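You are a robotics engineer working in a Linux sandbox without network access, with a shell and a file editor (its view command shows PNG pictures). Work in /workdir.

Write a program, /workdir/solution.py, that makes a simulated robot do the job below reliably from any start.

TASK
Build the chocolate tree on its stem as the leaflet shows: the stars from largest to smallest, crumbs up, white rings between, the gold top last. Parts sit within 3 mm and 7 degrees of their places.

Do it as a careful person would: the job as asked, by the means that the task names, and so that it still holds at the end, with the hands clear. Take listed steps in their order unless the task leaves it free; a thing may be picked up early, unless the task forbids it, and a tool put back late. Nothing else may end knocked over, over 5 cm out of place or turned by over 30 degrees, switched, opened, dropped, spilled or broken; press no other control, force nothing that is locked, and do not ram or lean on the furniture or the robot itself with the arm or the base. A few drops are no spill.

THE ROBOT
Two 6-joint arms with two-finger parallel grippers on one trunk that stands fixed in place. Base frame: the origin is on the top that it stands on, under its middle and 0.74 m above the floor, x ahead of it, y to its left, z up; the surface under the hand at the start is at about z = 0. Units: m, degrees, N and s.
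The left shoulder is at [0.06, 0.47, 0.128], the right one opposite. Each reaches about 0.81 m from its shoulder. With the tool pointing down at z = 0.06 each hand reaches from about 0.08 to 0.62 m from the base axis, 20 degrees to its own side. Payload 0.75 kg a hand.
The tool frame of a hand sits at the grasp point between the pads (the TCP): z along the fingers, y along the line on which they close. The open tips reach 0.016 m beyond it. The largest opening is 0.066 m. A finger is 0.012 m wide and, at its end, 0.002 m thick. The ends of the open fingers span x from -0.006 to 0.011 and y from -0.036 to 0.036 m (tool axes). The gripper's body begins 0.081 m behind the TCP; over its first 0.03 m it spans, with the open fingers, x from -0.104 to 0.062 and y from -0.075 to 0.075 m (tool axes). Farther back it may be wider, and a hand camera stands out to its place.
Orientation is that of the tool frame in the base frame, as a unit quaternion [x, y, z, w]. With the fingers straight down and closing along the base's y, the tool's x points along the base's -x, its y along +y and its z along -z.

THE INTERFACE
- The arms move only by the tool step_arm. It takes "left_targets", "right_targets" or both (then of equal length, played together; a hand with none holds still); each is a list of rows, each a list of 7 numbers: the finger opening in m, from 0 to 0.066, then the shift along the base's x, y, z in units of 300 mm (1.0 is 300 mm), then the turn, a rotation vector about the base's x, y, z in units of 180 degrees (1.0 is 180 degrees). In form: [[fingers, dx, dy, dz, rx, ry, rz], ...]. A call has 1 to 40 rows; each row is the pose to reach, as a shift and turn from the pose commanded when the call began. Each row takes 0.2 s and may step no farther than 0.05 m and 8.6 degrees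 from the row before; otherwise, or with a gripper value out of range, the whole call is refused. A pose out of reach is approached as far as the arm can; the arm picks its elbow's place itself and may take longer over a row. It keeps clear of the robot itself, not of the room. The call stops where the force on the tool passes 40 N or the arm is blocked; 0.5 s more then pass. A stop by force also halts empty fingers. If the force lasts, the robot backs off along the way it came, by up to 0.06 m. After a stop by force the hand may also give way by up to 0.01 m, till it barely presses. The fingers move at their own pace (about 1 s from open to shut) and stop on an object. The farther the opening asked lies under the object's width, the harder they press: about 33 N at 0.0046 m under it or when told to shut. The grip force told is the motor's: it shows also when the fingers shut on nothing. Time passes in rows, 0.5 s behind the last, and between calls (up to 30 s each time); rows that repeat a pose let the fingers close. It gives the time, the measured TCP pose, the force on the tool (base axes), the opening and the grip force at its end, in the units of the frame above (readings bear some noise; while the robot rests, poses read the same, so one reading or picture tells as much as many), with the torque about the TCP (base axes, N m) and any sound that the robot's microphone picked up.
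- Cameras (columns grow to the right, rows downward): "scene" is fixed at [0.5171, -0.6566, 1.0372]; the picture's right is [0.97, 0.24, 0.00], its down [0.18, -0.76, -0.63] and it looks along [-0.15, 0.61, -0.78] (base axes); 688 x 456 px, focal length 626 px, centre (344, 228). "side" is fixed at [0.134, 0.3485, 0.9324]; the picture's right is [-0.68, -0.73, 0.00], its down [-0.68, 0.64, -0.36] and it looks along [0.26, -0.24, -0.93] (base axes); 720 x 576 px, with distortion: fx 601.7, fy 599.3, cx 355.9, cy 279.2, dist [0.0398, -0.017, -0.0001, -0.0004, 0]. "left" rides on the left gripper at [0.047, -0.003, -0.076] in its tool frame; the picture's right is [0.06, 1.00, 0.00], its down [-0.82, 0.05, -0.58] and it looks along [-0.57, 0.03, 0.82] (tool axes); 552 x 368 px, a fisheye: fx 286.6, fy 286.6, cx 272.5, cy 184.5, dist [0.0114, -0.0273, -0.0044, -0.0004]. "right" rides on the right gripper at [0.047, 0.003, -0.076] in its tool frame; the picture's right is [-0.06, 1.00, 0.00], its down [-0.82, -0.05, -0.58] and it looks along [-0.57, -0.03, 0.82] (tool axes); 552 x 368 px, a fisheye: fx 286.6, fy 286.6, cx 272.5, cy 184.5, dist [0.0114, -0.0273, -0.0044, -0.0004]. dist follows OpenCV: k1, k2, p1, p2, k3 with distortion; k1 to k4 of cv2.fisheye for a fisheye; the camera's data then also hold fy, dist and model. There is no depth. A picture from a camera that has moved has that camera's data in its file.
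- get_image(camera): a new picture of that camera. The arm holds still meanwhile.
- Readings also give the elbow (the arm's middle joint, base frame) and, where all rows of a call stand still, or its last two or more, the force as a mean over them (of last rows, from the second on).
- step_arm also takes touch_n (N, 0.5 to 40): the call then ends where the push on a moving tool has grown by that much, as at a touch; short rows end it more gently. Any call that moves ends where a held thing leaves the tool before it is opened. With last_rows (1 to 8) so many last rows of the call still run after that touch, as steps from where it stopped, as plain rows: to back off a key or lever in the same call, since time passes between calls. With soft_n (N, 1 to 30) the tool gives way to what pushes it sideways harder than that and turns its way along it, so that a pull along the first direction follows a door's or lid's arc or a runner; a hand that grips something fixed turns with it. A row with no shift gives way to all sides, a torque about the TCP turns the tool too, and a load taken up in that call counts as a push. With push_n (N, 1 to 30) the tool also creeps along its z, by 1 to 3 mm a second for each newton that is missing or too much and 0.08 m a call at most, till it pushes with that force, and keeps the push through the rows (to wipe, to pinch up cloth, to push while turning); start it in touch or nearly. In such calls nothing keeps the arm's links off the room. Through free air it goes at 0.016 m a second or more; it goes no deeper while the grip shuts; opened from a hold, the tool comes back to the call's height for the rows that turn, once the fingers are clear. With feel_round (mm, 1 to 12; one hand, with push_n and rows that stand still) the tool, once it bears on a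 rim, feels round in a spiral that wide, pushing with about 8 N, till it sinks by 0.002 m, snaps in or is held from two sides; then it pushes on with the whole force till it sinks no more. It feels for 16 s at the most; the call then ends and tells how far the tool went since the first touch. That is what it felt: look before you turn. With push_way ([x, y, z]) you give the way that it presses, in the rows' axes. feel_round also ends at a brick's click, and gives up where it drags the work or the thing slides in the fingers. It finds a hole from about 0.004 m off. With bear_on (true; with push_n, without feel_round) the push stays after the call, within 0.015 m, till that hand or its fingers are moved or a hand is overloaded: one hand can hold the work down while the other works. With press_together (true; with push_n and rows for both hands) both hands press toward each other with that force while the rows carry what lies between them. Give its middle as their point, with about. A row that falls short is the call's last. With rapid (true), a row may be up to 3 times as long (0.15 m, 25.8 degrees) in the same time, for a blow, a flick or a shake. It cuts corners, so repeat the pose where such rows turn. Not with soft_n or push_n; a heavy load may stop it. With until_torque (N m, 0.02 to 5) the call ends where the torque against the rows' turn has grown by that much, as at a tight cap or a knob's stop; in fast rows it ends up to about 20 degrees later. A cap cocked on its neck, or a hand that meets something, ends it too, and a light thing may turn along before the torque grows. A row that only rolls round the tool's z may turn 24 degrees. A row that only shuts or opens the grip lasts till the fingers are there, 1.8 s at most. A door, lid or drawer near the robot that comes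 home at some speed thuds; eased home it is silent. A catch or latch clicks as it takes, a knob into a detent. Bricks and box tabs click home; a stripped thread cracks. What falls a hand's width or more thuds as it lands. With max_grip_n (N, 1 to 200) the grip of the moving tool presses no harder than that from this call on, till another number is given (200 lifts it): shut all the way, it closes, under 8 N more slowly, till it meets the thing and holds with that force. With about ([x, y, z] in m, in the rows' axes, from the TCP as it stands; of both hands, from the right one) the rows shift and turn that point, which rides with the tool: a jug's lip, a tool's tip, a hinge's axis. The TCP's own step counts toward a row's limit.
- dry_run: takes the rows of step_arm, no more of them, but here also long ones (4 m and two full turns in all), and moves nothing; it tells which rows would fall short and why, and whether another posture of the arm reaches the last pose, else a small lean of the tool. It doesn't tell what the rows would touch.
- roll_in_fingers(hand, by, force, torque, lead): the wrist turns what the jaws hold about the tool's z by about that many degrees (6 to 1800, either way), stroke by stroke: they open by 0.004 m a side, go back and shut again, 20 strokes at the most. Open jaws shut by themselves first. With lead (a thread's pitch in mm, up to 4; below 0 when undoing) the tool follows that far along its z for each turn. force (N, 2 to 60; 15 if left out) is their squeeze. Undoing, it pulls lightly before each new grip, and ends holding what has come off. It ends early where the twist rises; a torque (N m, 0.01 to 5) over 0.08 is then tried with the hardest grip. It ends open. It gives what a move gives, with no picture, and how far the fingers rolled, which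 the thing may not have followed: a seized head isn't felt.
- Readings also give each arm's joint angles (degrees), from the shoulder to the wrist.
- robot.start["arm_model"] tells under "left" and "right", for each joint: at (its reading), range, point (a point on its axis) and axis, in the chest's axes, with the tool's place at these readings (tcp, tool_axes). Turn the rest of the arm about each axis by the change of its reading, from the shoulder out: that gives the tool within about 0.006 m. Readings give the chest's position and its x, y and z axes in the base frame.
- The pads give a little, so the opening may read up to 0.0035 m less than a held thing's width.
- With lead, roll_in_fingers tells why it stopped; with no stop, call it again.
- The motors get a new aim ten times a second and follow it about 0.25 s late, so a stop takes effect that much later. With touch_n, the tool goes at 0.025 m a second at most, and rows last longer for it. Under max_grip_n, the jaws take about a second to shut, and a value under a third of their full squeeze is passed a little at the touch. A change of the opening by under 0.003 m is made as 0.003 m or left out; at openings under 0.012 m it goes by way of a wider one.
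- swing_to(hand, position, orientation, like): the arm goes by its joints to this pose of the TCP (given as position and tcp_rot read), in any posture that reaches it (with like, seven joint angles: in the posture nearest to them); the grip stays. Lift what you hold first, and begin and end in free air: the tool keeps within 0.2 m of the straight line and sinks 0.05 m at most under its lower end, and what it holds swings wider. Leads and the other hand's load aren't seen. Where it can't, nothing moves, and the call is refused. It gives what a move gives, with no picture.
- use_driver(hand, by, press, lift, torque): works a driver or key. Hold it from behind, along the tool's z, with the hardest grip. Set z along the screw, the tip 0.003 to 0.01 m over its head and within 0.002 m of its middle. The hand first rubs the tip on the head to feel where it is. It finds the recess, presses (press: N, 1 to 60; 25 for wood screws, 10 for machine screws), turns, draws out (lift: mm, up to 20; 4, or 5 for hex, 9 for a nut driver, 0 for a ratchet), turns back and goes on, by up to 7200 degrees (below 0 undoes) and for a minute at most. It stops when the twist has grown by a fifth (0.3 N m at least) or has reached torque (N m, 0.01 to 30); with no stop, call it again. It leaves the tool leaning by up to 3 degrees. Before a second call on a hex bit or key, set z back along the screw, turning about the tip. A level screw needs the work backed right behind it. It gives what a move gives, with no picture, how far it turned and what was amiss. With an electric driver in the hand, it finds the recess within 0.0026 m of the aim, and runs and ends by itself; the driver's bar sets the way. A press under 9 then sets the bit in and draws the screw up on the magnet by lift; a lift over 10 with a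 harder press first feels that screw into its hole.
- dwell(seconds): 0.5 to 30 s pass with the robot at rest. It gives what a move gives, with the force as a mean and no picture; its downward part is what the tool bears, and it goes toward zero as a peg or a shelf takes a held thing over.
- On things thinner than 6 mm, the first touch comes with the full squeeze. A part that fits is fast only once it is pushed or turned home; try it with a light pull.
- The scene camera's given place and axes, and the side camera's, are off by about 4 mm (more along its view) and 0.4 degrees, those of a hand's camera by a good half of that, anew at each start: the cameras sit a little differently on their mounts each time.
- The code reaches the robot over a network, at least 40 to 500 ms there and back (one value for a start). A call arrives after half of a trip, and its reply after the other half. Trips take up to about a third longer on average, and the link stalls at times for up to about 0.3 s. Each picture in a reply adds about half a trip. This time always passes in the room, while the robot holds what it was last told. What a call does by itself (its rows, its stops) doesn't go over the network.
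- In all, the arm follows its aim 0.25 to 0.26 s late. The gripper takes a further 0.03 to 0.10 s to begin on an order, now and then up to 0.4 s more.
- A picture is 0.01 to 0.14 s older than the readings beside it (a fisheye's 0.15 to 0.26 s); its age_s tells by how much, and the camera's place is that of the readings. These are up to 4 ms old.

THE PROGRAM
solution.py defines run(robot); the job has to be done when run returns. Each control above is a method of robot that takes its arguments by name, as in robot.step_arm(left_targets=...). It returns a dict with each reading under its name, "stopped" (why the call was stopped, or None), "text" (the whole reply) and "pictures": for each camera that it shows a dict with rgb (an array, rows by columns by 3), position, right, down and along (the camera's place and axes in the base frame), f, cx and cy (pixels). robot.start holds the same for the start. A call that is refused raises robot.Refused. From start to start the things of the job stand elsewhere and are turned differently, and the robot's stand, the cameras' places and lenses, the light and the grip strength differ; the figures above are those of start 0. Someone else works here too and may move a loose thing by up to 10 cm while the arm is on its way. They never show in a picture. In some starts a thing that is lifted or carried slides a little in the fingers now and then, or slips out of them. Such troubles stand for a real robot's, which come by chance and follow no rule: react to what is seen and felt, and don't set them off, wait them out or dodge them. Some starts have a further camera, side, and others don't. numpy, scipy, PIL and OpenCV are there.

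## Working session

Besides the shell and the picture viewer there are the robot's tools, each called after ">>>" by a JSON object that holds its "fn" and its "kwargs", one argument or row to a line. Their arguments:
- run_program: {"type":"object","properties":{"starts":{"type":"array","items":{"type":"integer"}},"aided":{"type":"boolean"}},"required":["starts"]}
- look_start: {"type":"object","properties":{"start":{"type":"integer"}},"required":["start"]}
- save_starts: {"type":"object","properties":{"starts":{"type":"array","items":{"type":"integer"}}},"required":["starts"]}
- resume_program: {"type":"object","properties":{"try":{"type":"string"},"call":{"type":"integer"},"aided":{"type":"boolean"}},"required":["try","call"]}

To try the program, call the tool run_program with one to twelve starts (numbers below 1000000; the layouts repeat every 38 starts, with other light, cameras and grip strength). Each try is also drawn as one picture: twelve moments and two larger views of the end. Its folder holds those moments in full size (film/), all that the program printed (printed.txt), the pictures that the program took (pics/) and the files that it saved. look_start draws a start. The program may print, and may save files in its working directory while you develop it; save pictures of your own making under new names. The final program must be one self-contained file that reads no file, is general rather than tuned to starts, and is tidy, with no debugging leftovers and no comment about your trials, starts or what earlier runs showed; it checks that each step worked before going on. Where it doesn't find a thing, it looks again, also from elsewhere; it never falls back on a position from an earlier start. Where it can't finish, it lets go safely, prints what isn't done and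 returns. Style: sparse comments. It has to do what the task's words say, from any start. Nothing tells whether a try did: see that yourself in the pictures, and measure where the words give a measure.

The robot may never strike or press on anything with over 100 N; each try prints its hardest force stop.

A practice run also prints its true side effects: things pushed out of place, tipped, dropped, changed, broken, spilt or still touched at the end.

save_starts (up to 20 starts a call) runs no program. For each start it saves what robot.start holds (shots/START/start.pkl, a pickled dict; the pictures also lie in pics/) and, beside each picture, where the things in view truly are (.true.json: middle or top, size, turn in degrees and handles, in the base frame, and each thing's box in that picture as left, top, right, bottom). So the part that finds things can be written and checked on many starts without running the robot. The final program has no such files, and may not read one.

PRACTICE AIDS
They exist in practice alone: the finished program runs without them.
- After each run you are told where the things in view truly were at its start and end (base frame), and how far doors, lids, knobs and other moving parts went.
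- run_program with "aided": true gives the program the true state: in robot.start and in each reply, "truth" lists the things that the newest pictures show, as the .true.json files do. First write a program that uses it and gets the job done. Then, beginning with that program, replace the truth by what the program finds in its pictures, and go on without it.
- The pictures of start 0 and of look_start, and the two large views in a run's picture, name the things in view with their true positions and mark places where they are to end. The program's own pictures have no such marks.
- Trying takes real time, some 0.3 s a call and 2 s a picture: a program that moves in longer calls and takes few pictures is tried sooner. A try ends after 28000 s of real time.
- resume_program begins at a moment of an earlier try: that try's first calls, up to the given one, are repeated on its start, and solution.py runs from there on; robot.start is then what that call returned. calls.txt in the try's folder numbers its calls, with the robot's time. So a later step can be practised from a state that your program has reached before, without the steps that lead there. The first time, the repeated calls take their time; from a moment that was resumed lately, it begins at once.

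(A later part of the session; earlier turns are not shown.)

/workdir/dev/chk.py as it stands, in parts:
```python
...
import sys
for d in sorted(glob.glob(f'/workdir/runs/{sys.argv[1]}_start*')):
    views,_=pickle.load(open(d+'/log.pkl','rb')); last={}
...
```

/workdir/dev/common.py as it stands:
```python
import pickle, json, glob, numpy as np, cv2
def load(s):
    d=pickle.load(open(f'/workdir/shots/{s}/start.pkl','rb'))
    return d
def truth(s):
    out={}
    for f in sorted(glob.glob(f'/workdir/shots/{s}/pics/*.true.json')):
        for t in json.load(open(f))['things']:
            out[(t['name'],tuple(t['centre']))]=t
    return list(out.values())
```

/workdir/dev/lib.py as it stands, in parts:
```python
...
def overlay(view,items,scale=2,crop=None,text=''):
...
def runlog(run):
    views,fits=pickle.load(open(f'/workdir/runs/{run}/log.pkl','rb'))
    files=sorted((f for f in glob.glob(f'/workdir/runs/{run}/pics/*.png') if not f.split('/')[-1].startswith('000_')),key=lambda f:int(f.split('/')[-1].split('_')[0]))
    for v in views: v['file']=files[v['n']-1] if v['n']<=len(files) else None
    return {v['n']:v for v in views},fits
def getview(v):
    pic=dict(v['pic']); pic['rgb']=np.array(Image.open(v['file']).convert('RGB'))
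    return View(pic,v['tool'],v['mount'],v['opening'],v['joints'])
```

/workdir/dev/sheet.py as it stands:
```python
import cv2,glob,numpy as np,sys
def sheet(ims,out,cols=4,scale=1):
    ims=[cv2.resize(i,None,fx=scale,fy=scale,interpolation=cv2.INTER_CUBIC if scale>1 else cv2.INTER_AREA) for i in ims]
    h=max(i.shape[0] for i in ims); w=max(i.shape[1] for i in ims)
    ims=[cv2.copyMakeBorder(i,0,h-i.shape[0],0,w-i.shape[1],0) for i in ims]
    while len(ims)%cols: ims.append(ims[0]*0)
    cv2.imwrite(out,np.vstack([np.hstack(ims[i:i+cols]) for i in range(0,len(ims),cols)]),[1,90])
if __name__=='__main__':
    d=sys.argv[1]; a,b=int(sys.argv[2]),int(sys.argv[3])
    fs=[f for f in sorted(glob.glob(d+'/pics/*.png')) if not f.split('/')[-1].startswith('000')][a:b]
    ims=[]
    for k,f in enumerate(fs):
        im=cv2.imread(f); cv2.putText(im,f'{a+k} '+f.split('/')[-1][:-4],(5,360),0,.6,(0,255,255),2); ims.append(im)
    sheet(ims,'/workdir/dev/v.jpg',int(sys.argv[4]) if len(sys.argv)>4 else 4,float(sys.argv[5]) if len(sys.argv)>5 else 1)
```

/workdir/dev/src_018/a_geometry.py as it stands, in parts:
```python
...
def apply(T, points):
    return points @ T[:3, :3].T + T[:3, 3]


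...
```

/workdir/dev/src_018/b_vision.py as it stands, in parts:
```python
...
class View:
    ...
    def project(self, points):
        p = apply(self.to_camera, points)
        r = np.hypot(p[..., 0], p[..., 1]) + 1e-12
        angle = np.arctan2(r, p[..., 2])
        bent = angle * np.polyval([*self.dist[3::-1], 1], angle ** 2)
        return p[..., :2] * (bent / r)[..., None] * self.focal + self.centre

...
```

>>> {"fn": "run_program", "kwargs": {
  "starts": [114,115,119,121,122,126,127,128,129,131,133,134]
}}

```text
start 114: the program ran to its end; ended at 1053 s after 523 calls; force stops 0; side effects: none; picture: runs/018_start114/film.png
truly, at the start (base frame, m): chocolate tree stem middle [0.334, 0.103, 0.073], turned -92.0 degrees; largest chocolate star middle [0.158, 0.239, 0.006], turned -74.0 degrees; white chocolate ring middle [0.467, 0.12, 0.006], turned -78.0 degrees; large chocolate star middle [0.165, 0.055, 0.006], turned 155.0 degrees; white chocolate ring middle [0.488, -0.015, 0.006], turned -180.0 degrees; medium chocolate star middle [0.305, 0.243, 0.006], turned -95.0 degrees; white chocolate ring middle [0.442, 0.26, 0.006], turned -66.0 degrees; small chocolate star middle [0.257, -0.141, 0.006], turned -74.0 degrees; white chocolate ring middle [0.467, -0.107, 0.006], turned -70.0 degrees; smallest chocolate star middle [0.32, 0.352, 0.006], turned -52.0 degrees; gold tree top middle [0.33, -0.125, 0.026], turned -111.0 degrees; tree leaflet middle [0.655, 0.188, 0.133], turned -90.0 degrees
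truly, at the end (base frame, m): chocolate tree stem middle [0.336, 0.101, 0.073], turned -92.0 degrees; largest chocolate star middle [0.336, 0.101, 0.036], turned -32.0 degrees; white chocolate ring middle [0.335, 0.101, 0.07], turned -92.0 degrees; large chocolate star middle [0.335, 0.101, 0.059], turned 178.0 degrees; white chocolate ring middle [0.336, 0.1, 0.116], turned 170.0 degrees; medium chocolate star middle [0.336, 0.101, 0.081], turned -91.0 degrees; white chocolate ring middle [0.336, 0.101, 0.047], turned -97.0 degrees; small chocolate star middle [0.335, 0.101, 0.104], turned 58.0 degrees; white chocolate ring middle [0.336, 0.101, 0.093], turned -22.0 degrees; smallest chocolate star middle [0.336, 0.101, 0.127], turned -31.0 degrees; gold tree top middle [0.335, 0.101, 0.158], turned -92.0 degrees
stack 10 t 1052.8 troubles None

start 115: the program ran to its end; ended at 1049 s after 527 calls; force stops 0; side effects: none; picture: runs/018_start115/film.png
truly, at the start (base frame, m): chocolate tree stem middle [0.337, 0.15, 0.073], turned -98.0 degrees; largest chocolate star middle [0.247, 0.311, 0.006], turned -90.0 degrees; white chocolate ring middle [0.332, 0.263, 0.006], turned -107.0 degrees; large chocolate star middle [0.196, -0.012, 0.006], turned -68.0 degrees; white chocolate ring middle [0.437, 0.022, 0.006], turned -54.0 degrees; medium chocolate star middle [0.239, 0.445, 0.006], turned -87.0 degrees; white chocolate ring middle [0.36, 0.341, 0.006], turned 69.0 degrees; small chocolate star middle [0.184, -0.144, 0.006], turned 89.0 degrees; white chocolate ring middle [0.425, -0.041, 0.006], turned -85.0 degrees; smallest chocolate star middle [0.497, 0.321, 0.006], turned -9.0 degrees; gold tree top middle [0.478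, -0.069, 0.026], turned -168.0 degrees; tree leaflet middle [0.661, 0.229, 0.133], turned -89.0 degrees
truly, at the end (base frame, m): chocolate tree stem middle [0.338, 0.15, 0.073], turned -98.0 degrees; largest chocolate star middle [0.337, 0.15, 0.036], turned -100.0 degrees; white chocolate ring middle [0.338, 0.15, 0.07], turned 174.0 degrees; large chocolate star middle [0.337, 0.15, 0.059], turned -68.0 degrees; white chocolate ring middle [0.338, 0.15, 0.093], turned -49.0 degrees; medium chocolate star middle [0.338, 0.15, 0.081], turned -36.0 degrees; white chocolate ring middle [0.337, 0.15, 0.047], turned 50.0 degrees; small chocolate star middle [0.338, 0.15, 0.104], turned 112.0 degrees; white chocolate ring middle [0.337, 0.15, 0.116], turned -81.0 degrees; smallest chocolate star middle [0.338, 0.15, 0.127], turned 82.0 degrees; gold tree top middle [0.337, 0.15, 0.158], turned -98.0 degrees
stack 10 t 1048.9 troubles ['the small star is no longer in its place']

start 119: the program ran to its end; ended at 1354 s after 579 calls; force stops 0; side effects: none; picture: runs/018_start119/film.png
truly, at the start (base frame, m): chocolate tree stem middle [0.34, 0.046, 0.073], turned -89.0 degrees; largest chocolate star middle [0.25, 0.2, 0.006], turned -87.0 degrees; white chocolate ring middle [0.494, 0.045, 0.006], turned -100.0 degrees; large chocolate star middle [0.184, -0.073, 0.006], turned -84.0 degrees; white chocolate ring middle [0.334, -0.102, 0.006], turned -120.0 degrees; medium chocolate star middle [0.167, 0.354, 0.006], turned -34.0 degrees; white chocolate ring middle [0.357, 0.208, 0.006], turned 144.0 degrees; small chocolate star middle [0.281, -0.227, 0.006], turned -49.0 degrees; white chocolate ring middle [0.469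, -0.056, 0.006], turned -63.0 degrees; smallest chocolate star middle [0.452, 0.379, 0.006], turned 23.0 degrees; gold tree top middle [0.443, -0.151, 0.026], turned -178.0 degrees; tree leaflet middle [0.631, -0.045, 0.133], turned -89.0 degrees
truly, at the end (base frame, m): chocolate tree stem middle [0.346, 0.04, 0.073], turned -89.0 degrees; largest chocolate star middle [0.347, 0.04, 0.036], turned -90.0 degrees; white chocolate ring middle [0.347, 0.04, 0.093], turned -109.0 degrees; large chocolate star middle [0.346, 0.039, 0.059], turned -59.0 degrees; white chocolate ring middle [0.346, 0.04, 0.07], turned -110.0 degrees; medium chocolate star middle [0.346, 0.04, 0.081], turned 91.0 degrees; white chocolate ring middle [0.346, 0.039, 0.047], turned 138.0 degrees; small chocolate star middle [0.346, 0.04, 0.104], turned 1.0 degrees; white chocolate ring middle [0.347, 0.04, 0.116], turned -52.0 degrees; smallest chocolate star middle [0.346, 0.04, 0.127], turned 31.0 degrees; gold tree top middle [0.346, 0.039, 0.158], turned -89.0 degrees
stack 10 t 1354.0 troubles ['the smallest star is no longer in its place']

start 121: the program ran to its end; ended at 1086 s after 518 calls; force stops 0; side effects: none; picture: runs/018_start121/film.png
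truly, at the start (base frame, m): chocolate tree stem middle [0.308, -0.062, 0.073], turned -82.0 degrees; largest chocolate star middle [0.182, 0.103, 0.006], turned -91.0 degrees; white chocolate ring middle [0.313, 0.12, 0.006], turned 19.0 degrees; large chocolate star middle [0.223, -0.215, 0.006], turned -66.0 degrees; white chocolate ring middle [0.337, -0.177, 0.006], turned -114.0 degrees; medium chocolate star middle [0.167, 0.249, 0.006], turned -36.0 degrees; white chocolate ring middle [0.405, 0.168, 0.006], turned -98.0 degrees; small chocolate star middle [0.171, -0.367, 0.006], turned -17.0 degrees; white chocolate ring middle [0.353, -0.286, 0.006], turned 59.0 degrees; smallest chocolate star middle [0.345, 0.243, 0.006], turned -27.0 degrees; gold tree top middle [0.345, -0.358, 0.026], turned -78.0 degrees; tree leaflet middle [0.565, -0.017, 0.133], turned -94.0 degrees
truly, at the end (base frame, m): chocolate tree stem middle [0.308, -0.062, 0.073], turned -82.0 degrees; largest chocolate star middle [0.308, -0.062, 0.036], turned -142.0 degrees; white chocolate ring middle [0.307, -0.063, 0.093], turned -44.0 degrees; large chocolate star middle [0.308, -0.062, 0.059], turned -52.0 degrees; white chocolate ring middle [0.308, -0.062, 0.07], turned -37.0 degrees; medium chocolate star middle [0.308, -0.063, 0.081], turned -83.0 degrees; white chocolate ring middle [0.307, -0.062, 0.116], turned -164.0 degrees; small chocolate star middle [0.307, -0.062, 0.104], turned -52.0 degrees; white chocolate ring middle [0.308, -0.062, 0.047], turned 56.0 degrees; smallest chocolate star middle [0.307, -0.062, 0.127], turned -142.0 degrees; gold tree top middle [0.307, -0.062, 0.158], turned -83.0 degrees
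stack 10 t 1086.1 troubles None

start 122: the program ran to its end; ended at 1391 s after 628 calls; force stops 0; side effects: none; picture: runs/018_start122/film.png
truly, at the start (base frame, m): chocolate tree stem middle [0.3, 0.039, 0.073], turned -90.0 degrees; largest chocolate star middle [0.152, 0.081, 0.006], turned -89.0 degrees; white chocolate ring middle [0.294, 0.167, 0.006], turned -64.0 degrees; large chocolate star middle [0.241, -0.107, 0.006], turned -36.0 degrees; white chocolate ring middle [0.388, -0.076, 0.006], turned -114.0 degrees; medium chocolate star middle [0.174, 0.24, 0.006], turned 90.0 degrees; white chocolate ring middle [0.372, 0.27, 0.006], turned -101.0 degrees; small chocolate star middle [0.258, -0.297, 0.006], turned -67.0 degrees; white chocolate ring middle [0.356, -0.153, 0.006], turned -100.0 degrees; smallest chocolate star middle [0.42, 0.347, 0.006], turned -10.0 degrees; gold tree top middle [0.441, -0.167, 0.026], turned 16.0 degrees; tree leaflet middle [0.553, 0.085, 0.133], turned -87.0 degrees
truly, at the end (base frame, m): chocolate tree stem middle [0.302, 0.039, 0.073], turned -90.0 degrees; largest chocolate star middle [0.301, 0.039, 0.036], turned -90.0 degrees; white chocolate ring middle [0.302, 0.039, 0.07], turned -16.0 degrees; large chocolate star middle [0.302, 0.039, 0.059], turned -120.0 degrees; white chocolate ring middle [0.302, 0.039, 0.093], turned -118.0 degrees; medium chocolate star middle [0.301, 0.039, 0.081], turned 90.0 degrees; white chocolate ring middle [0.302, 0.039, 0.047], turned -131.0 degrees; small chocolate star middle [0.302, 0.039, 0.104], turned -58.0 degrees; white chocolate ring middle [0.302, 0.039, 0.116], turned -49.0 degrees; smallest chocolate star middle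 [0.302, 0.039, 0.127], turned -30.0 degrees; gold tree top middle [0.302, 0.039, 0.158], turned 91.0 degrees
stack 10 t 1391.1 troubles ['the left arm stopped: stopped in row 7 (left hand): the held thing lef', 'the right arm stopped: stopped in row 6 (right hand): the held thing l', 'the right arm stopped: stopped in row 6 (right hand): the held thing l']

start 126: the program ran to its end; ended at 1064 s after 458 calls; force stops 0; side effects: none; picture: runs/018_start126/film.png
truly, at the start (base frame, m): chocolate tree stem middle [0.142, 0.005, 0.073], turned 96.0 degrees; largest chocolate star middle [0.073, 0.156, 0.006], turned -87.0 degrees; white chocolate ring middle [0.171, 0.116, 0.006], turned -91.0 degrees; large chocolate star middle [0.064, -0.165, 0.006], turned -70.0 degrees; white chocolate ring middle [0.216, -0.115, 0.006], turned 123.0 degrees; medium chocolate star middle [0.064, 0.31, 0.006], turned -127.0 degrees; white chocolate ring middle [0.25, 0.19, 0.006], turned -80.0 degrees; small chocolate star middle [0.076, -0.294, 0.006], turned -169.0 degrees; white chocolate ring middle [0.259, -0.224, 0.006], turned -89.0 degrees; smallest chocolate star middle [0.295, 0.344, 0.006], turned -154.0 degrees; gold tree top middle [0.224, -0.283, 0.026], turned -95.0 degrees; tree leaflet middle [0.399, 0.06, 0.133], turned -88.0 degrees; pie dish middle [0.46, -0.53, 0.023], turned -90.0 degrees
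truly, at the end (base frame, m): chocolate tree stem middle [0.142, 0.008, 0.073], turned 96.0 degrees; largest chocolate star middle [0.142, 0.008, 0.036], turned -84.0 degrees; white chocolate ring middle [0.142, 0.008, 0.116], turned -131.0 degrees; large chocolate star middle [0.141, 0.008, 0.059], turned -113.0 degrees; white chocolate ring middle [0.142, 0.008, 0.047], turned 121.0 degrees; medium chocolate star middle [0.142, 0.009, 0.081], turned 97.0 degrees; white chocolate ring middle [0.141, 0.009, 0.093], turned -3.0 degrees; small chocolate star middle [0.141, 0.009, 0.104], turned -114.0 degrees; white chocolate ring middle [0.142, 0.008, 0.07], turned -34.0 degrees; smallest chocolate star middle [0.141, 0.009, 0.127], turned -144.0 degrees; gold tree top middle [0.141, 0.008, 0.158], turned -83.0 degrees; cereal bowl middle [0.51, 0.51, 0.034], turned -90.0 degrees; pie dish middle [0.46, -0.53, 0.023], turned -90.0 degrees; tree leaflet middle [0.399, 0.06, 0.133], turned -88.0 degrees
stack 10 t 1063.6 troubles None

start 127: the program ran to its end; ended at 966 s after 477 calls; force stops 0; side effects: none; picture: runs/018_start127/film.png
truly, at the start (base frame, m): chocolate tree stem middle [0.173, -0.004, 0.073], turned -89.0 degrees; largest chocolate star middle [0.158, 0.15, 0.006], turned -93.0 degrees; white chocolate ring middle [0.262, 0.114, 0.006], turned -69.0 degrees; large chocolate star middle [0.057, -0.143, 0.006], turned -79.0 degrees; white chocolate ring middle [0.264, -0.148, 0.006], turned -125.0 degrees; medium chocolate star middle [0.161, 0.288, 0.006], turned -31.0 degrees; white chocolate ring middle [0.254, 0.183, 0.006], turned -96.0 degrees; small chocolate star middle [0.05, -0.283, 0.006], turned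 -62.0 degrees; white chocolate ring middle [0.194, -0.147, 0.006], turned -82.0 degrees; smallest chocolate star middle [0.377, 0.34, 0.006], turned 114.0 degrees; gold tree top middle [0.279, -0.287, 0.026], turned -89.0 degrees; tree leaflet middle [0.475, -0.051, 0.133], turned -105.0 degrees
truly, at the end (base frame, m): chocolate tree stem middle [0.174, -0.002, 0.073], turned -89.0 degrees; largest chocolate star middle [0.174, -0.001, 0.036], turned -89.0 degrees; white chocolate ring middle [0.173, -0.002, 0.116], turned -156.0 degrees; large chocolate star middle [0.174, -0.001, 0.059], turned -119.0 degrees; white chocolate ring middle [0.174, -0.001, 0.047], turned -117.0 degrees; medium chocolate star middle [0.173, -0.001, 0.081], turned -29.0 degrees; white chocolate ring middle [0.173, -0.001, 0.093], turned -66.0 degrees; small chocolate star middle [0.174, -0.001, 0.104], turned -59.0 degrees; white chocolate ring middle [0.174, -0.002, 0.07], turned -69.0 degrees; smallest chocolate star middle [0.173, -0.002, 0.127], turned -29.0 degrees; gold tree top middle [0.174, -0.001, 0.158], turned -89.0 degrees; cereal bowl middle [0.56, 0.51, 0.034], turned -90.0 degrees; pie dish middle [0.51, -0.53, 0.023], turned -90.0 degrees; tree leaflet middle [0.475, -0.051, 0.133], turned -105.0 degrees
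stack 10 t 965.7 troubles ['the white ring is no longer in its place']

start 128: the program ran to its end; ended at 969 s after 483 calls; force stops 0; side effects: none; picture: runs/018_start128/film.png
truly, at the start (base frame, m): chocolate tree stem middle [0.242, 0.007, 0.073], turned -85.0 degrees; largest chocolate star middle [0.23, 0.15, 0.006], turned -90.0 degrees; white chocolate ring middle [0.359, -0.006, 0.006], turned -108.0 degrees; large chocolate star middle [0.244, -0.123, 0.006], turned -178.0 degrees; white chocolate ring middle [0.33, -0.147, 0.006], turned 19.0 degrees; medium chocolate star middle [0.14, 0.29, 0.006], turned -25.0 degrees; white chocolate ring middle [0.331, 0.139, 0.006], turned -157.0 degrees; small chocolate star middle [0.245, -0.264, 0.006], turned -172.0 degrees; white chocolate ring middle [0.372, -0.225, 0.006], turned -65.0 degrees; smallest chocolate star middle [0.314, 0.309, 0.006], turned -20.0 degrees; gold tree top middle [0.324, -0.314, 0.026], turned -92.0 degrees; tree leaflet middle [0.55, 0.091, 0.133], turned -72.0 degrees
truly, at the end (base frame, m): chocolate tree stem middle [0.242, 0.007, 0.073], turned -85.0 degrees; largest chocolate star middle [0.242, 0.007, 0.036], turned -86.0 degrees; white chocolate ring middle [0.242, 0.006, 0.116], turned 86.0 degrees; large chocolate star middle [0.242, 0.006, 0.059], turned -175.0 degrees; white chocolate ring middle [0.242, 0.007, 0.093], turned 32.0 degrees; medium chocolate star middle [0.242, 0.006, 0.081], turned 35.0 degrees; white chocolate ring middle [0.242, 0.007, 0.047], turned -168.0 degrees; small chocolate star middle [0.242, 0.006, 0.104], turned -115.0 degrees; white chocolate ring middle [0.242, 0.007, 0.07], turned -31.0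 degrees; smallest chocolate star middle [0.242, 0.006, 0.127], turned -86.0 degrees; gold tree top middle [0.242, 0.007, 0.158], turned -85.0 degrees
stack 10 t 969.1 troubles ['the largest star is no longer in its place']

start 129: the program ran to its end; ended at 1175 s after 513 calls; force stops 0; side effects: none; picture: runs/018_start129/film.png
truly, at the start (base frame, m): chocolate tree stem middle [0.286, 0.054, 0.073], turned 86.0 degrees; largest chocolate star middle [0.113, 0.189, 0.006], turned -63.0 degrees; white chocolate ring middle [0.246, 0.161, 0.006], turned -100.0 degrees; large chocolate star middle [0.235, -0.121, 0.006], turned -19.0 degrees; white chocolate ring middle [0.343, -0.081, 0.006], turned -93.0 degrees; medium chocolate star middle [0.251, 0.269, 0.006], turned -67.0 degrees; white chocolate ring middle [0.351, 0.186, 0.006], turned -80.0 degrees; small chocolate star middle [0.238, -0.277, 0.006], turned -16.0 degrees; white chocolate ring middle [0.326, -0.144, 0.006], turned -86.0 degrees; smallest chocolate star middle [0.234, 0.425, 0.006], turned -101.0 degrees; gold tree top middle [0.382, -0.169, 0.026], turned -97.0 degrees; tree leaflet middle [0.549, 0.132, 0.133], turned -106.0 degrees
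truly, at the end (base frame, m): chocolate tree stem middle [0.286, 0.055, 0.073], turned 86.0 degrees; largest chocolate star middle [0.286, 0.055, 0.036], turned -35.0 degrees; white chocolate ring middle [0.286, 0.054, 0.07], turned -53.0 degrees; large chocolate star middle [0.286, 0.055, 0.059], turned -4.0 degrees; white chocolate ring middle [0.286, 0.055, 0.093], turned -106.0 degrees; medium chocolate star middle [0.286, 0.055, 0.081], turned -34.0 degrees; white chocolate ring middle [0.286, 0.055, 0.047], turned -99.0 degrees; small chocolate star middle [0.286, 0.054, 0.104], turned -63.0 degrees; white chocolate ring middle [0.286, 0.054, 0.116], turned -33.0 degrees; smallest chocolate star middle [0.286, 0.055, 0.127], turned -94.0 degrees; gold tree top middle [0.286, 0.055, 0.158], turned -94.0 degrees; pie dish middle [0.56, -0.48, 0.023], turned -90.0 degrees
stack 10 t 1175.0 troubles None

start 131: the program ran to its end; ended at 916 s after 456 calls; force stops 0; side effects: none; picture: runs/018_start131/film.png
truly, at the start (base frame, m): chocolate tree stem middle [0.324, -0.008, 0.073], turned -93.0 degrees; largest chocolate star middle [0.153, 0.138, 0.006], turned -126.0 degrees; white chocolate ring middle [0.374, 0.117, 0.006], turned -117.0 degrees; large chocolate star middle [0.197, -0.163, 0.006], turned -70.0 degrees; white chocolate ring middle [0.337, -0.175, 0.006], turned -77.0 degrees; medium chocolate star middle [0.288, 0.2, 0.006], turned -76.0 degrees; white chocolate ring middle [0.373, 0.174, 0.006], turned -104.0 degrees; small chocolate star middle [0.235, -0.342, 0.006], turned 84.0 degrees; white chocolate ring middle [0.409, -0.249, 0.006], turned -78.0 degrees; smallest chocolate star middle [0.306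, 0.305, 0.006], turned -65.0 degrees; gold tree top middle [0.31, -0.313, 0.026], turned -62.0 degrees; tree leaflet middle [0.589, -0.071, 0.133], turned -101.0 degrees
truly, at the end (base frame, m): chocolate tree stem middle [0.331, -0.006, 0.073], turned -92.0 degrees; largest chocolate star middle [0.331, -0.005, 0.036], turned -92.0 degrees; white chocolate ring middle [0.331, -0.006, 0.116], turned -91.0 degrees; large chocolate star middle [0.331, -0.006, 0.059], turned -62.0 degrees; white chocolate ring middle [0.331, -0.006, 0.047], turned -49.0 degrees; medium chocolate star middle [0.331, -0.006, 0.081], turned -32.0 degrees; white chocolate ring middle [0.331, -0.006, 0.093], turned -97.0 degrees; small chocolate star middle [0.331, -0.006, 0.104], turned 118.0 degrees; white chocolate ring middle [0.331, -0.006, 0.07], turned -32.0 degrees; smallest chocolate star middle [0.33, -0.006, 0.127], turned -32.0 degrees; gold tree top middle [0.33, -0.006, 0.158], turned -93.0 degrees
stack 10 t 915.8 troubles None

start 133: the program ran to its end; ended at 966 s after 483 calls; force stops 0; side effects: none; picture: runs/018_start133/film.png
truly, at the start (base frame, m): chocolate tree stem middle [0.209, 0.0, 0.073], turned -84.0 degrees; largest chocolate star middle [0.259, 0.154, 0.006], turned -87.0 degrees; white chocolate ring middle [0.355, 0.064, 0.006], turned -77.0 degrees; large chocolate star middle [0.234, -0.184, 0.006], turned 150.0 degrees; white chocolate ring middle [0.419, -0.055, 0.006], turned -77.0 degrees; medium chocolate star middle [0.091, 0.247, 0.006], turned -88.0 degrees; white chocolate ring middle [0.397, 0.166, 0.006], turned -80.0 degrees; small chocolate star middle [0.247, -0.343, 0.006], turned 171.0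 degrees; white chocolate ring middle [0.406, -0.146, 0.006], turned -100.0 degrees; smallest chocolate star middle [0.291, 0.312, 0.006], turned -27.0 degrees; gold tree top middle [0.337, -0.281, 0.026], turned -79.0 degrees; tree leaflet middle [0.583, -0.123, 0.133], turned -81.0 degrees; pie dish middle [0.56, -0.53, 0.023], turned -90.0 degrees
truly, at the end (base frame, m): chocolate tree stem middle [0.211, 0.002, 0.073], turned -84.0 degrees; largest chocolate star middle [0.211, 0.002, 0.036], turned -143.0 degrees; white chocolate ring middle [0.211, 0.002, 0.07], turned -81.0 degrees; large chocolate star middle [0.211, 0.002, 0.059], turned -173.0 degrees; white chocolate ring middle [0.211, 0.001, 0.116], turned -101.0 degrees; medium chocolate star middle [0.211, 0.002, 0.081], turned -85.0 degrees; white chocolate ring middle [0.211, 0.001, 0.093], turned -106.0 degrees; small chocolate star middle [0.211, 0.002, 0.104], turned -174.0 degrees; white chocolate ring middle [0.211, 0.002, 0.047], turned -129.0 degrees; smallest chocolate star middle [0.211, 0.002, 0.127], turned -85.0 degrees; gold tree top middle [0.211, 0.002, 0.158], turned -84.0 degrees
stack 10 t 966.1 troubles ['the large star is no longer in its place']

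start 134: the program ran to its end; ended at 1073 s after 527 calls; force stops 0; side effects: none; picture: runs/018_start134/film.png
truly, at the start (base frame, m): chocolate tree stem middle [0.273, 0.132, 0.073], turned -94.0 degrees; largest chocolate star middle [0.28, 0.293, 0.006], turned -109.0 degrees; white chocolate ring middle [0.38, 0.187, 0.006], turned -58.0 degrees; large chocolate star middle [0.168, -0.025, 0.006], turned -109.0 degrees; white chocolate ring middle [0.421, 0.013, 0.006], turned -92.0 degrees; medium chocolate star middle [0.215, 0.456, 0.006], turned -67.0 degrees; white chocolate ring middle [0.437, 0.314, 0.006], turned -63.0 degrees; small chocolate star middle [0.303, -0.054, 0.006], turned -51.0 degrees; white chocolate ring middle [0.418, -0.052, 0.006], turned -73.0 degrees; smallest chocolate star middle [0.351, 0.441, 0.006], turned -23.0 degrees; gold tree top middle [0.266, -0.16, 0.026], turned 47.0 degrees; tree leaflet middle [0.603, 0.19, 0.133], turned -86.0 degrees
truly, at the end (base frame, m): chocolate tree stem middle [0.274, 0.13, 0.073], turned -94.0 degrees; largest chocolate star middle [0.274, 0.131, 0.036], turned -95.0 degrees; white chocolate ring middle [0.274, 0.13, 0.047], turned -98.0 degrees; large chocolate star middle [0.274, 0.131, 0.059], turned -64.0 degrees; white chocolate ring middle [0.274, 0.13, 0.093], turned -86.0 degrees; medium chocolate star middle [0.274, 0.13, 0.081], turned 146.0 degrees; white chocolate ring middle [0.274, 0.13, 0.07], turned -38.0 degrees; small chocolate star middle [0.274, 0.131, 0.104], turned -64.0 degrees; white chocolate ring middle [0.274, 0.13, 0.116], turned -4.0 degrees; smallest chocolate star middle [0.274, 0.13, 0.127], turned -35.0 degrees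; gold tree top middle [0.274, 0.131, 0.158], turned 86.0 degrees
stack 10 t 1073.2 troubles ['the white ring is no longer in its place']
```

View /workdir/runs/018_start122/film.png

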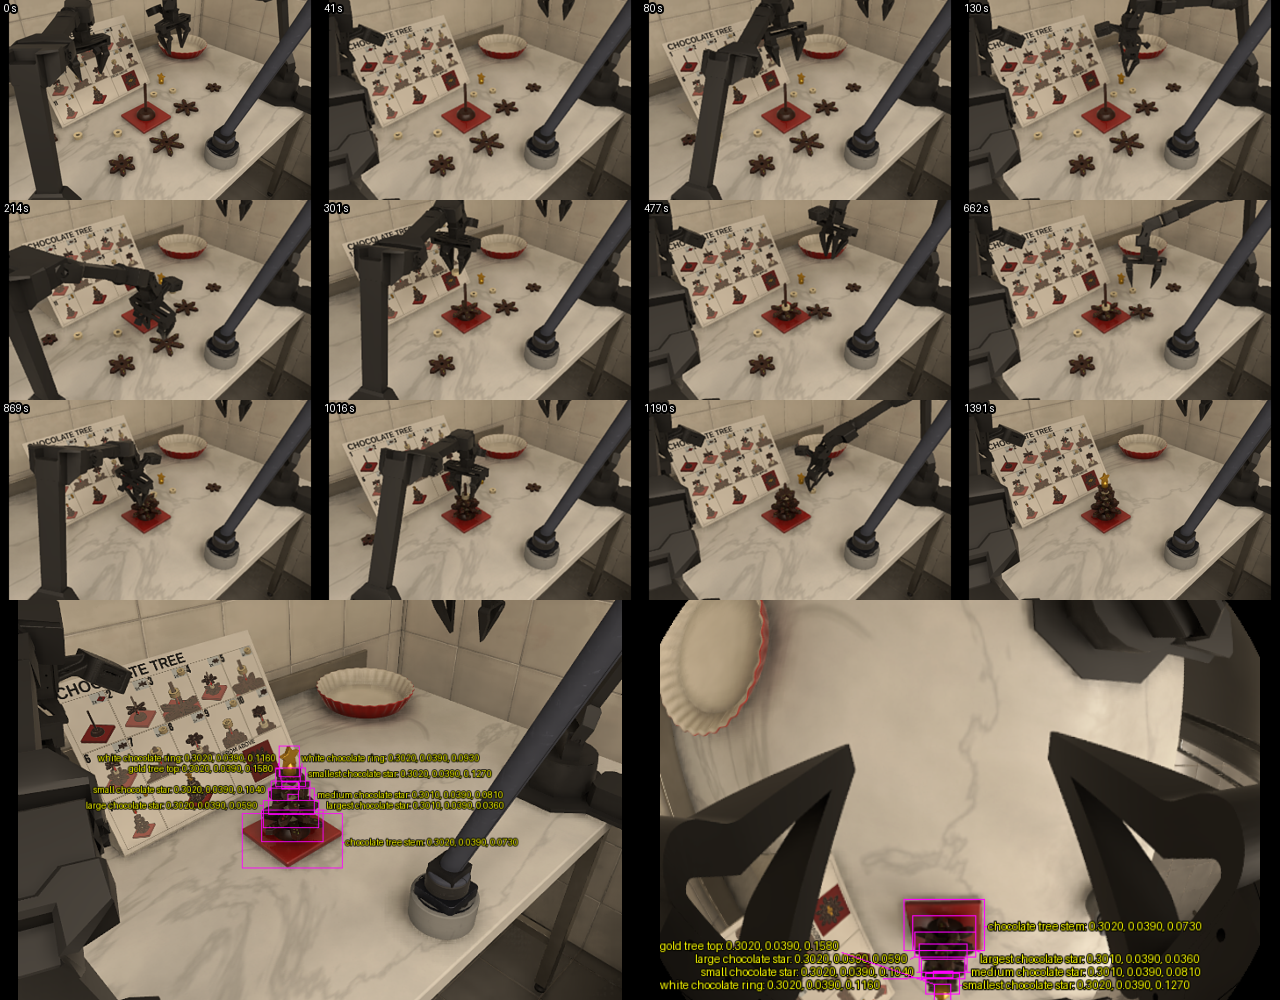

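```bash
cd /workdir; grep -E "PLAN|TROUBLE|STOPPED|STRAIGHTEN|SOUND" runs/018_start122/log.txt | cut -c1-220; ls runs/018_start122 runs/018_start122/film; ls runs/018_start122/pics | tail -5
```

```text
  166 PLAN call 63 largest star left 0.016 tilt 13 cost 0.3 [148.5  82.1] False 
  270 PLAN call 102 white ring left 0.028 tilt 0 cost 0.5 [368.4 270. ] False 
  339 PLAN call 139 large star left 0.016 tilt 11 cost 0.1 [ 238.  -108.9] False 
  368 STOPPED call 154 stopped in row 7 (left hand): the held thing left the tool; the commanded pose is now the measured one
  368 TROUBLE call 154 the left arm stopped: stopped in row 7 (left hand): the held thing left the tool; the commanded pose is now the measured one
  435 PLAN call 185 large star right 0.016 tilt 11 cost 0.3 [233.8 -57.2] False 
  468 STOPPED call 197 stopped in row 6 (right hand): the held thing left the tool; the commanded pose is now the measured one
  468 TROUBLE call 197 the right arm stopped: stopped in row 6 (right hand): the held thing left the tool; the commanded pose is now the measured one
  540 PLAN call 230 large star right 0.016 tilt 11 cost 0.4 [231.  -64.6] False 
  573 STOPPED call 241 stopped in row 6 (right hand): the held thing left the tool; the commanded pose is now the measured one
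  573 TROUBLE call 241 the right arm stopped: stopped in row 6 (right hand): the held thing left the tool; the commanded pose is now the measured one
  646 PLAN call 274 large star right 0.016 tilt 11 cost 1.2 [226.2 -69.9] False 
  731 PLAN call 315 white ring left 0.028 tilt -6 cost 0.5 [292.4 169.1] False 
  813 PLAN call 355 medium star left 0.016 tilt 4 cost 0.3 [172.5 242.6] False 
  878 PLAN call 392 white ring right 0.028 tilt -6 cost 3.1 [388.6 -74.9] [170.  -40.    0.    0.    0.   68.9] 
  942 PLAN call 417 white ring left 0.028 tilt 0 cost 0.5 [169.8 -39.5] False 
 1024 PLAN call 457 small star right 0.052 tilt -8 cost 3.7 [ 253.7 -300. ] [150.   0.   0.   0.   0.  90.] 
 1075 PLAN call 481 small star left 0.052 tilt 0 cost 0.8 [149.6  -0.1] False 
 1156 PLAN call 520 white ring right 0.028 tilt 16 cost 3.2 [ 347.8 -155.7] False 
 1235 PLAN call 555 smallest star left 0.043 tilt 8 cost 2.6 [418.7 347.5] False 
 1304 PLAN call 589 gold top right 0.009 tilt 16 cost 4.0 [ 433.6 -169.7] False 
runs/018_start122:
calls.txt
film
film.png
log.pkl
log.txt
pics
printed.txt
solution.py

runs/018_start122/film:
00_0s.png
01_41s.png
02_80s.png
03_130s.png
04_214s.png
05_301s.png
06_477s.png
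07_662s.png
08_869s.png
09_1016s.png
10_1190s.png
11_1391s.png
672_right.png
674_right.json
674_right.png
679_right.json
679_right.png
```

```bash
cd /workdir; awk '($1>=339 && $1<=370)||($1>=435&&$1<=470)||($1>=540&&$1<=575)||($1>=646&&$1<=700)' runs/018_start122/log.txt | cut -c1-200; sed -n '150,156p;194,199p;238,243p' runs/018_start122/calls.txt | cut -c1-250
```

```text
  339    #39 see_stack c2 n364 s0.96 [ 0.4 -1.4 -2.2  0.3  0.2 -0.1]
  339    #39 measure c3 n31 s0.97 [-0.   0.1 -0.  -0.1 -0.  -0. ]
  339    #39 measure c1 n131 s0.98 [ 0.1  0.3  0.1 -0.3 -0.2  0.1]
  339  STACK True [-0.1]
  339  INSPECT True 2 [ 0.   0.  40.8  0.   0.   0. ] tree [297.6  38.   -1.5   0.   -0.   89.7]
  339 PLAN call 139 large star left 0.016 tilt 11 cost 0.1 [ 238.  -108.9] False 
  356    settle [-0.2 -0.1  2.  -0.3 -0.3  0.1]
  356    #41 take_hold c1 n280 s0.91 [ 0.1  0.2  0.8  0.1 -0.1  0.1]
  358    grip 0.028 0.0282 0.1 [-1.4  1.2 -4.3  0.5  0.6 -0.1]
  362    sink True 3 [ 0.  -0.2 -0. ] F [ 0.6 -2.7  4.4]
  364    grip 0.0 0.0147 33.1 [-0.   0.1 -0.4  0.   0.1 -0.2]
  366    #42 see_held c1 n84 s0.99 [-0.  -0.8 -0.1 -0.5 -0.1  0.1]
  366  held off nominal [ 0.6  0.2  0.2  0.1 -0.3  0.2]
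  368 STOPPED call 154 stopped in row 7 (left hand): the held thing left the tool; the commanded pose is now the measured one
  368 TROUBLE call 154 the left arm stopped: stopped in row 7 (left hand): the held thing left the tool; the commanded pose is now the measured one
  370    grip 0.03 0.0301 0.1 [-0.4  0.7  2.9  0.2 -0.   0. ]
  435 map [('large star', [234.0, -57.0, 4.0, 24.0]), ('medium star', [171.0, 241.0, -3.0, 30.0]), ('white ring', [293.0, 169.0, -2.0, 0.0]), ('white ring', [353.0, -154.0, -2.0, 0.0]), ('white ring',
  435 PLAN call 185 large star right 0.016 tilt 11 cost 0.3 [233.8 -57.2] False 
  458    settle [-0.   0.1  0.2  0.  -0.3  0.1]
  458    #52 take_hold c1 n273 s0.72 [-0.5 -0.1  0.6 -0.1  0.1  0. ]
  460    grip 0.028 0.0282 0.1 [-1.7 -0.5 -1.7 -0.1  0.5  0. ]
  464    sink True 3 [0.2 0.7 0.3] F [1.  1.1 4.9]
  466    grip 0.0 0.0147 33.2 [-1.  -0.4 -0.9  0.1  0.1 -0.1]
  468 STOPPED call 197 stopped in row 6 (right hand): the held thing left the tool; the commanded pose is now the measured one
  468 TROUBLE call 197 the right arm stopped: stopped in row 6 (right hand): the held thing left the tool; the commanded pose is now the measured one
  540 map [('white ring', [292.0, 168.0, -2.0, -0.0]), ('medium star', [173.0, 242.0, 1.0, 30.0]), ('white ring', [354.0, -153.0, -2.0, 0.0]), ('large star', [231.0, -65.0, 3.0, 24.0]), ('gold top', [
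  540 PLAN call 230 large star right 0.016 tilt 11 cost 0.4 [231.  -64.6] False 
  564    settle [-0.  -0.1  0.8 -0.1  0.1 -0.1]
  564    #62 take_hold c1 n273 s0.88 [-0.5  0.1  0.9  0.6 -0.1  0.2]
  566    grip 0.028 0.0282 0.0 [-0.6 -0.3 -1.6 -0.1 -0.   0.1]
  569    sink True 2 [0.1 0.4 0.3] F [ 0.7 -0.5  3.2]
  570    grip 0.0 0.0147 32.6 [-0.3  0.2 -0.2 -0.  -0.   0.1]
  573 STOPPED call 241 stopped in row 6 (right hand): the held thing left the tool; the commanded pose is now the measured one
  573 TROUBLE call 241 the right arm stopped: stopped in row 6 (right hand): the held thing left the tool; the commanded pose is now the measured one
  646 map [('large star', [226.0, -70.0, 2.0, 21.0]), ('medium star', [172.0, 243.0, 1.0, 30.0]), ('white ring', [292.0, 169.0, -2.0, 0.0]), ('white ring', [389.0, -75.0, 0.0, -0.0]), ('white ring', [
  646 PLAN call 274 large star right 0.016 tilt 11 cost 1.2 [226.2 -69.9] False 
  673    settle [ 1.3  0.4  1.5 -0.  -0.1 -0.1]
  673    #72 take_hold c1 n270 s0.70 [-0.1 -0.6  1.2 -0.4 -1.  -0.3]
  676    settle [-0.6  0.  -0.4  0.   0.   0.2]
  676    #73 take_hold c1 n269 s0.70 [0.3 0.2 0.  0.2 0.1 0. ]
  678    grip 0.028 0.0282 0.0 [ 0.  -0.4 -0.4 -0.2 -0.1 -0. ]
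  682    sink True 3 [-0.1 -0.2 -1. ] F [1.3 1.4 3.7]
  684    grip 0.0 0.0147 32.6 [-0.8  0.3 -0.2  0.2  0.2  0. ]
  686    #74 see_held c1 n85 s0.99 [ 0.   0.2 -0.6  0.2  0.4  0.2]
  686  held off nominal [ 0.2 -0.4  0.9  0.  -0.8  0.2]
  696    #75 see_tree c2 n356 s0.88 [ 0.1 -1.9 -0.3  0.3  0.2  0.3]
  696    #75 see_held c1 n61 s0.97 [-0.1 -0.  -0.1 -0.   0.  -0. ]
  696   part in tree [-10.1   6.1 181.4  -0.6  -0.2 -30.5] F [0.4 0.7 5.1]
150 362.4 s step_arm
151 363.8 s step_arm
152 365.7 s step_arm
153 365.9 s get_image
154 368.4 s step_arm
155 370.0 s step_arm
156 372.3 s step_arm
194 463.0 s step_arm
195 464.3 s step_arm
196 465.6 s step_arm
197 467.9 s step_arm
198 469.7 s step_arm
199 470.8 s step_arm
238 567.9 s step_arm
239 569.2 s step_arm
240 570.5 s step_arm
241 572.8 s step_arm
242 574.5 s step_arm
243 575.6 s step_arm
```

```bash
cd /workdir/dev; cat > crumbs.py <<'EOF'
"""Contact sheet of the hand camera's view after each star went on (from the debug log)."""
from lib import *
import sys
runs=sorted(glob.glob(f'/workdir/runs/{sys.argv[1]}_start*')); rows=[]
for d in runs:
    views,fits=runlog(d.split('/')[-1]); meas=sorted({f[0] for f in fits if f[1]=='see_stack'}); row={}
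    for n in meas:
        v=views[n]; k=len(v['stack'])
        if k%2==0 and k<10:
            view=getview(v); c=view.project(apply(v['tree'],np.array([0,0,.04+.0114*k])))
            im=overlay(view,[],scale=1,crop=(c,(90,85,80,70,65)[k//2]),text=''); im=cv2.resize(im,(200,200),interpolation=cv2.INTER_CUBIC)
            im=np.uint8(255*(im/255.)**.6); cv2.putText(im,d[-3:]+'/%d'%k,(2,14),0,.5,(0,255,255),1); row[k]=im
    rows.append(np.hstack([row.get(k,np.zeros((200,200,3),np.uint8)) for k in range(0,10,2)]))
while len(rows)%2: rows.append(rows[0]*0)
h=len(rows)//2
cv2.imwrite('v.jpg',np.hstack([np.vstack(rows[:h]),np.vstack(rows[h:])]),[1,92])
EOF
python3 crumbs.py 018
```

```text
(no output)
```

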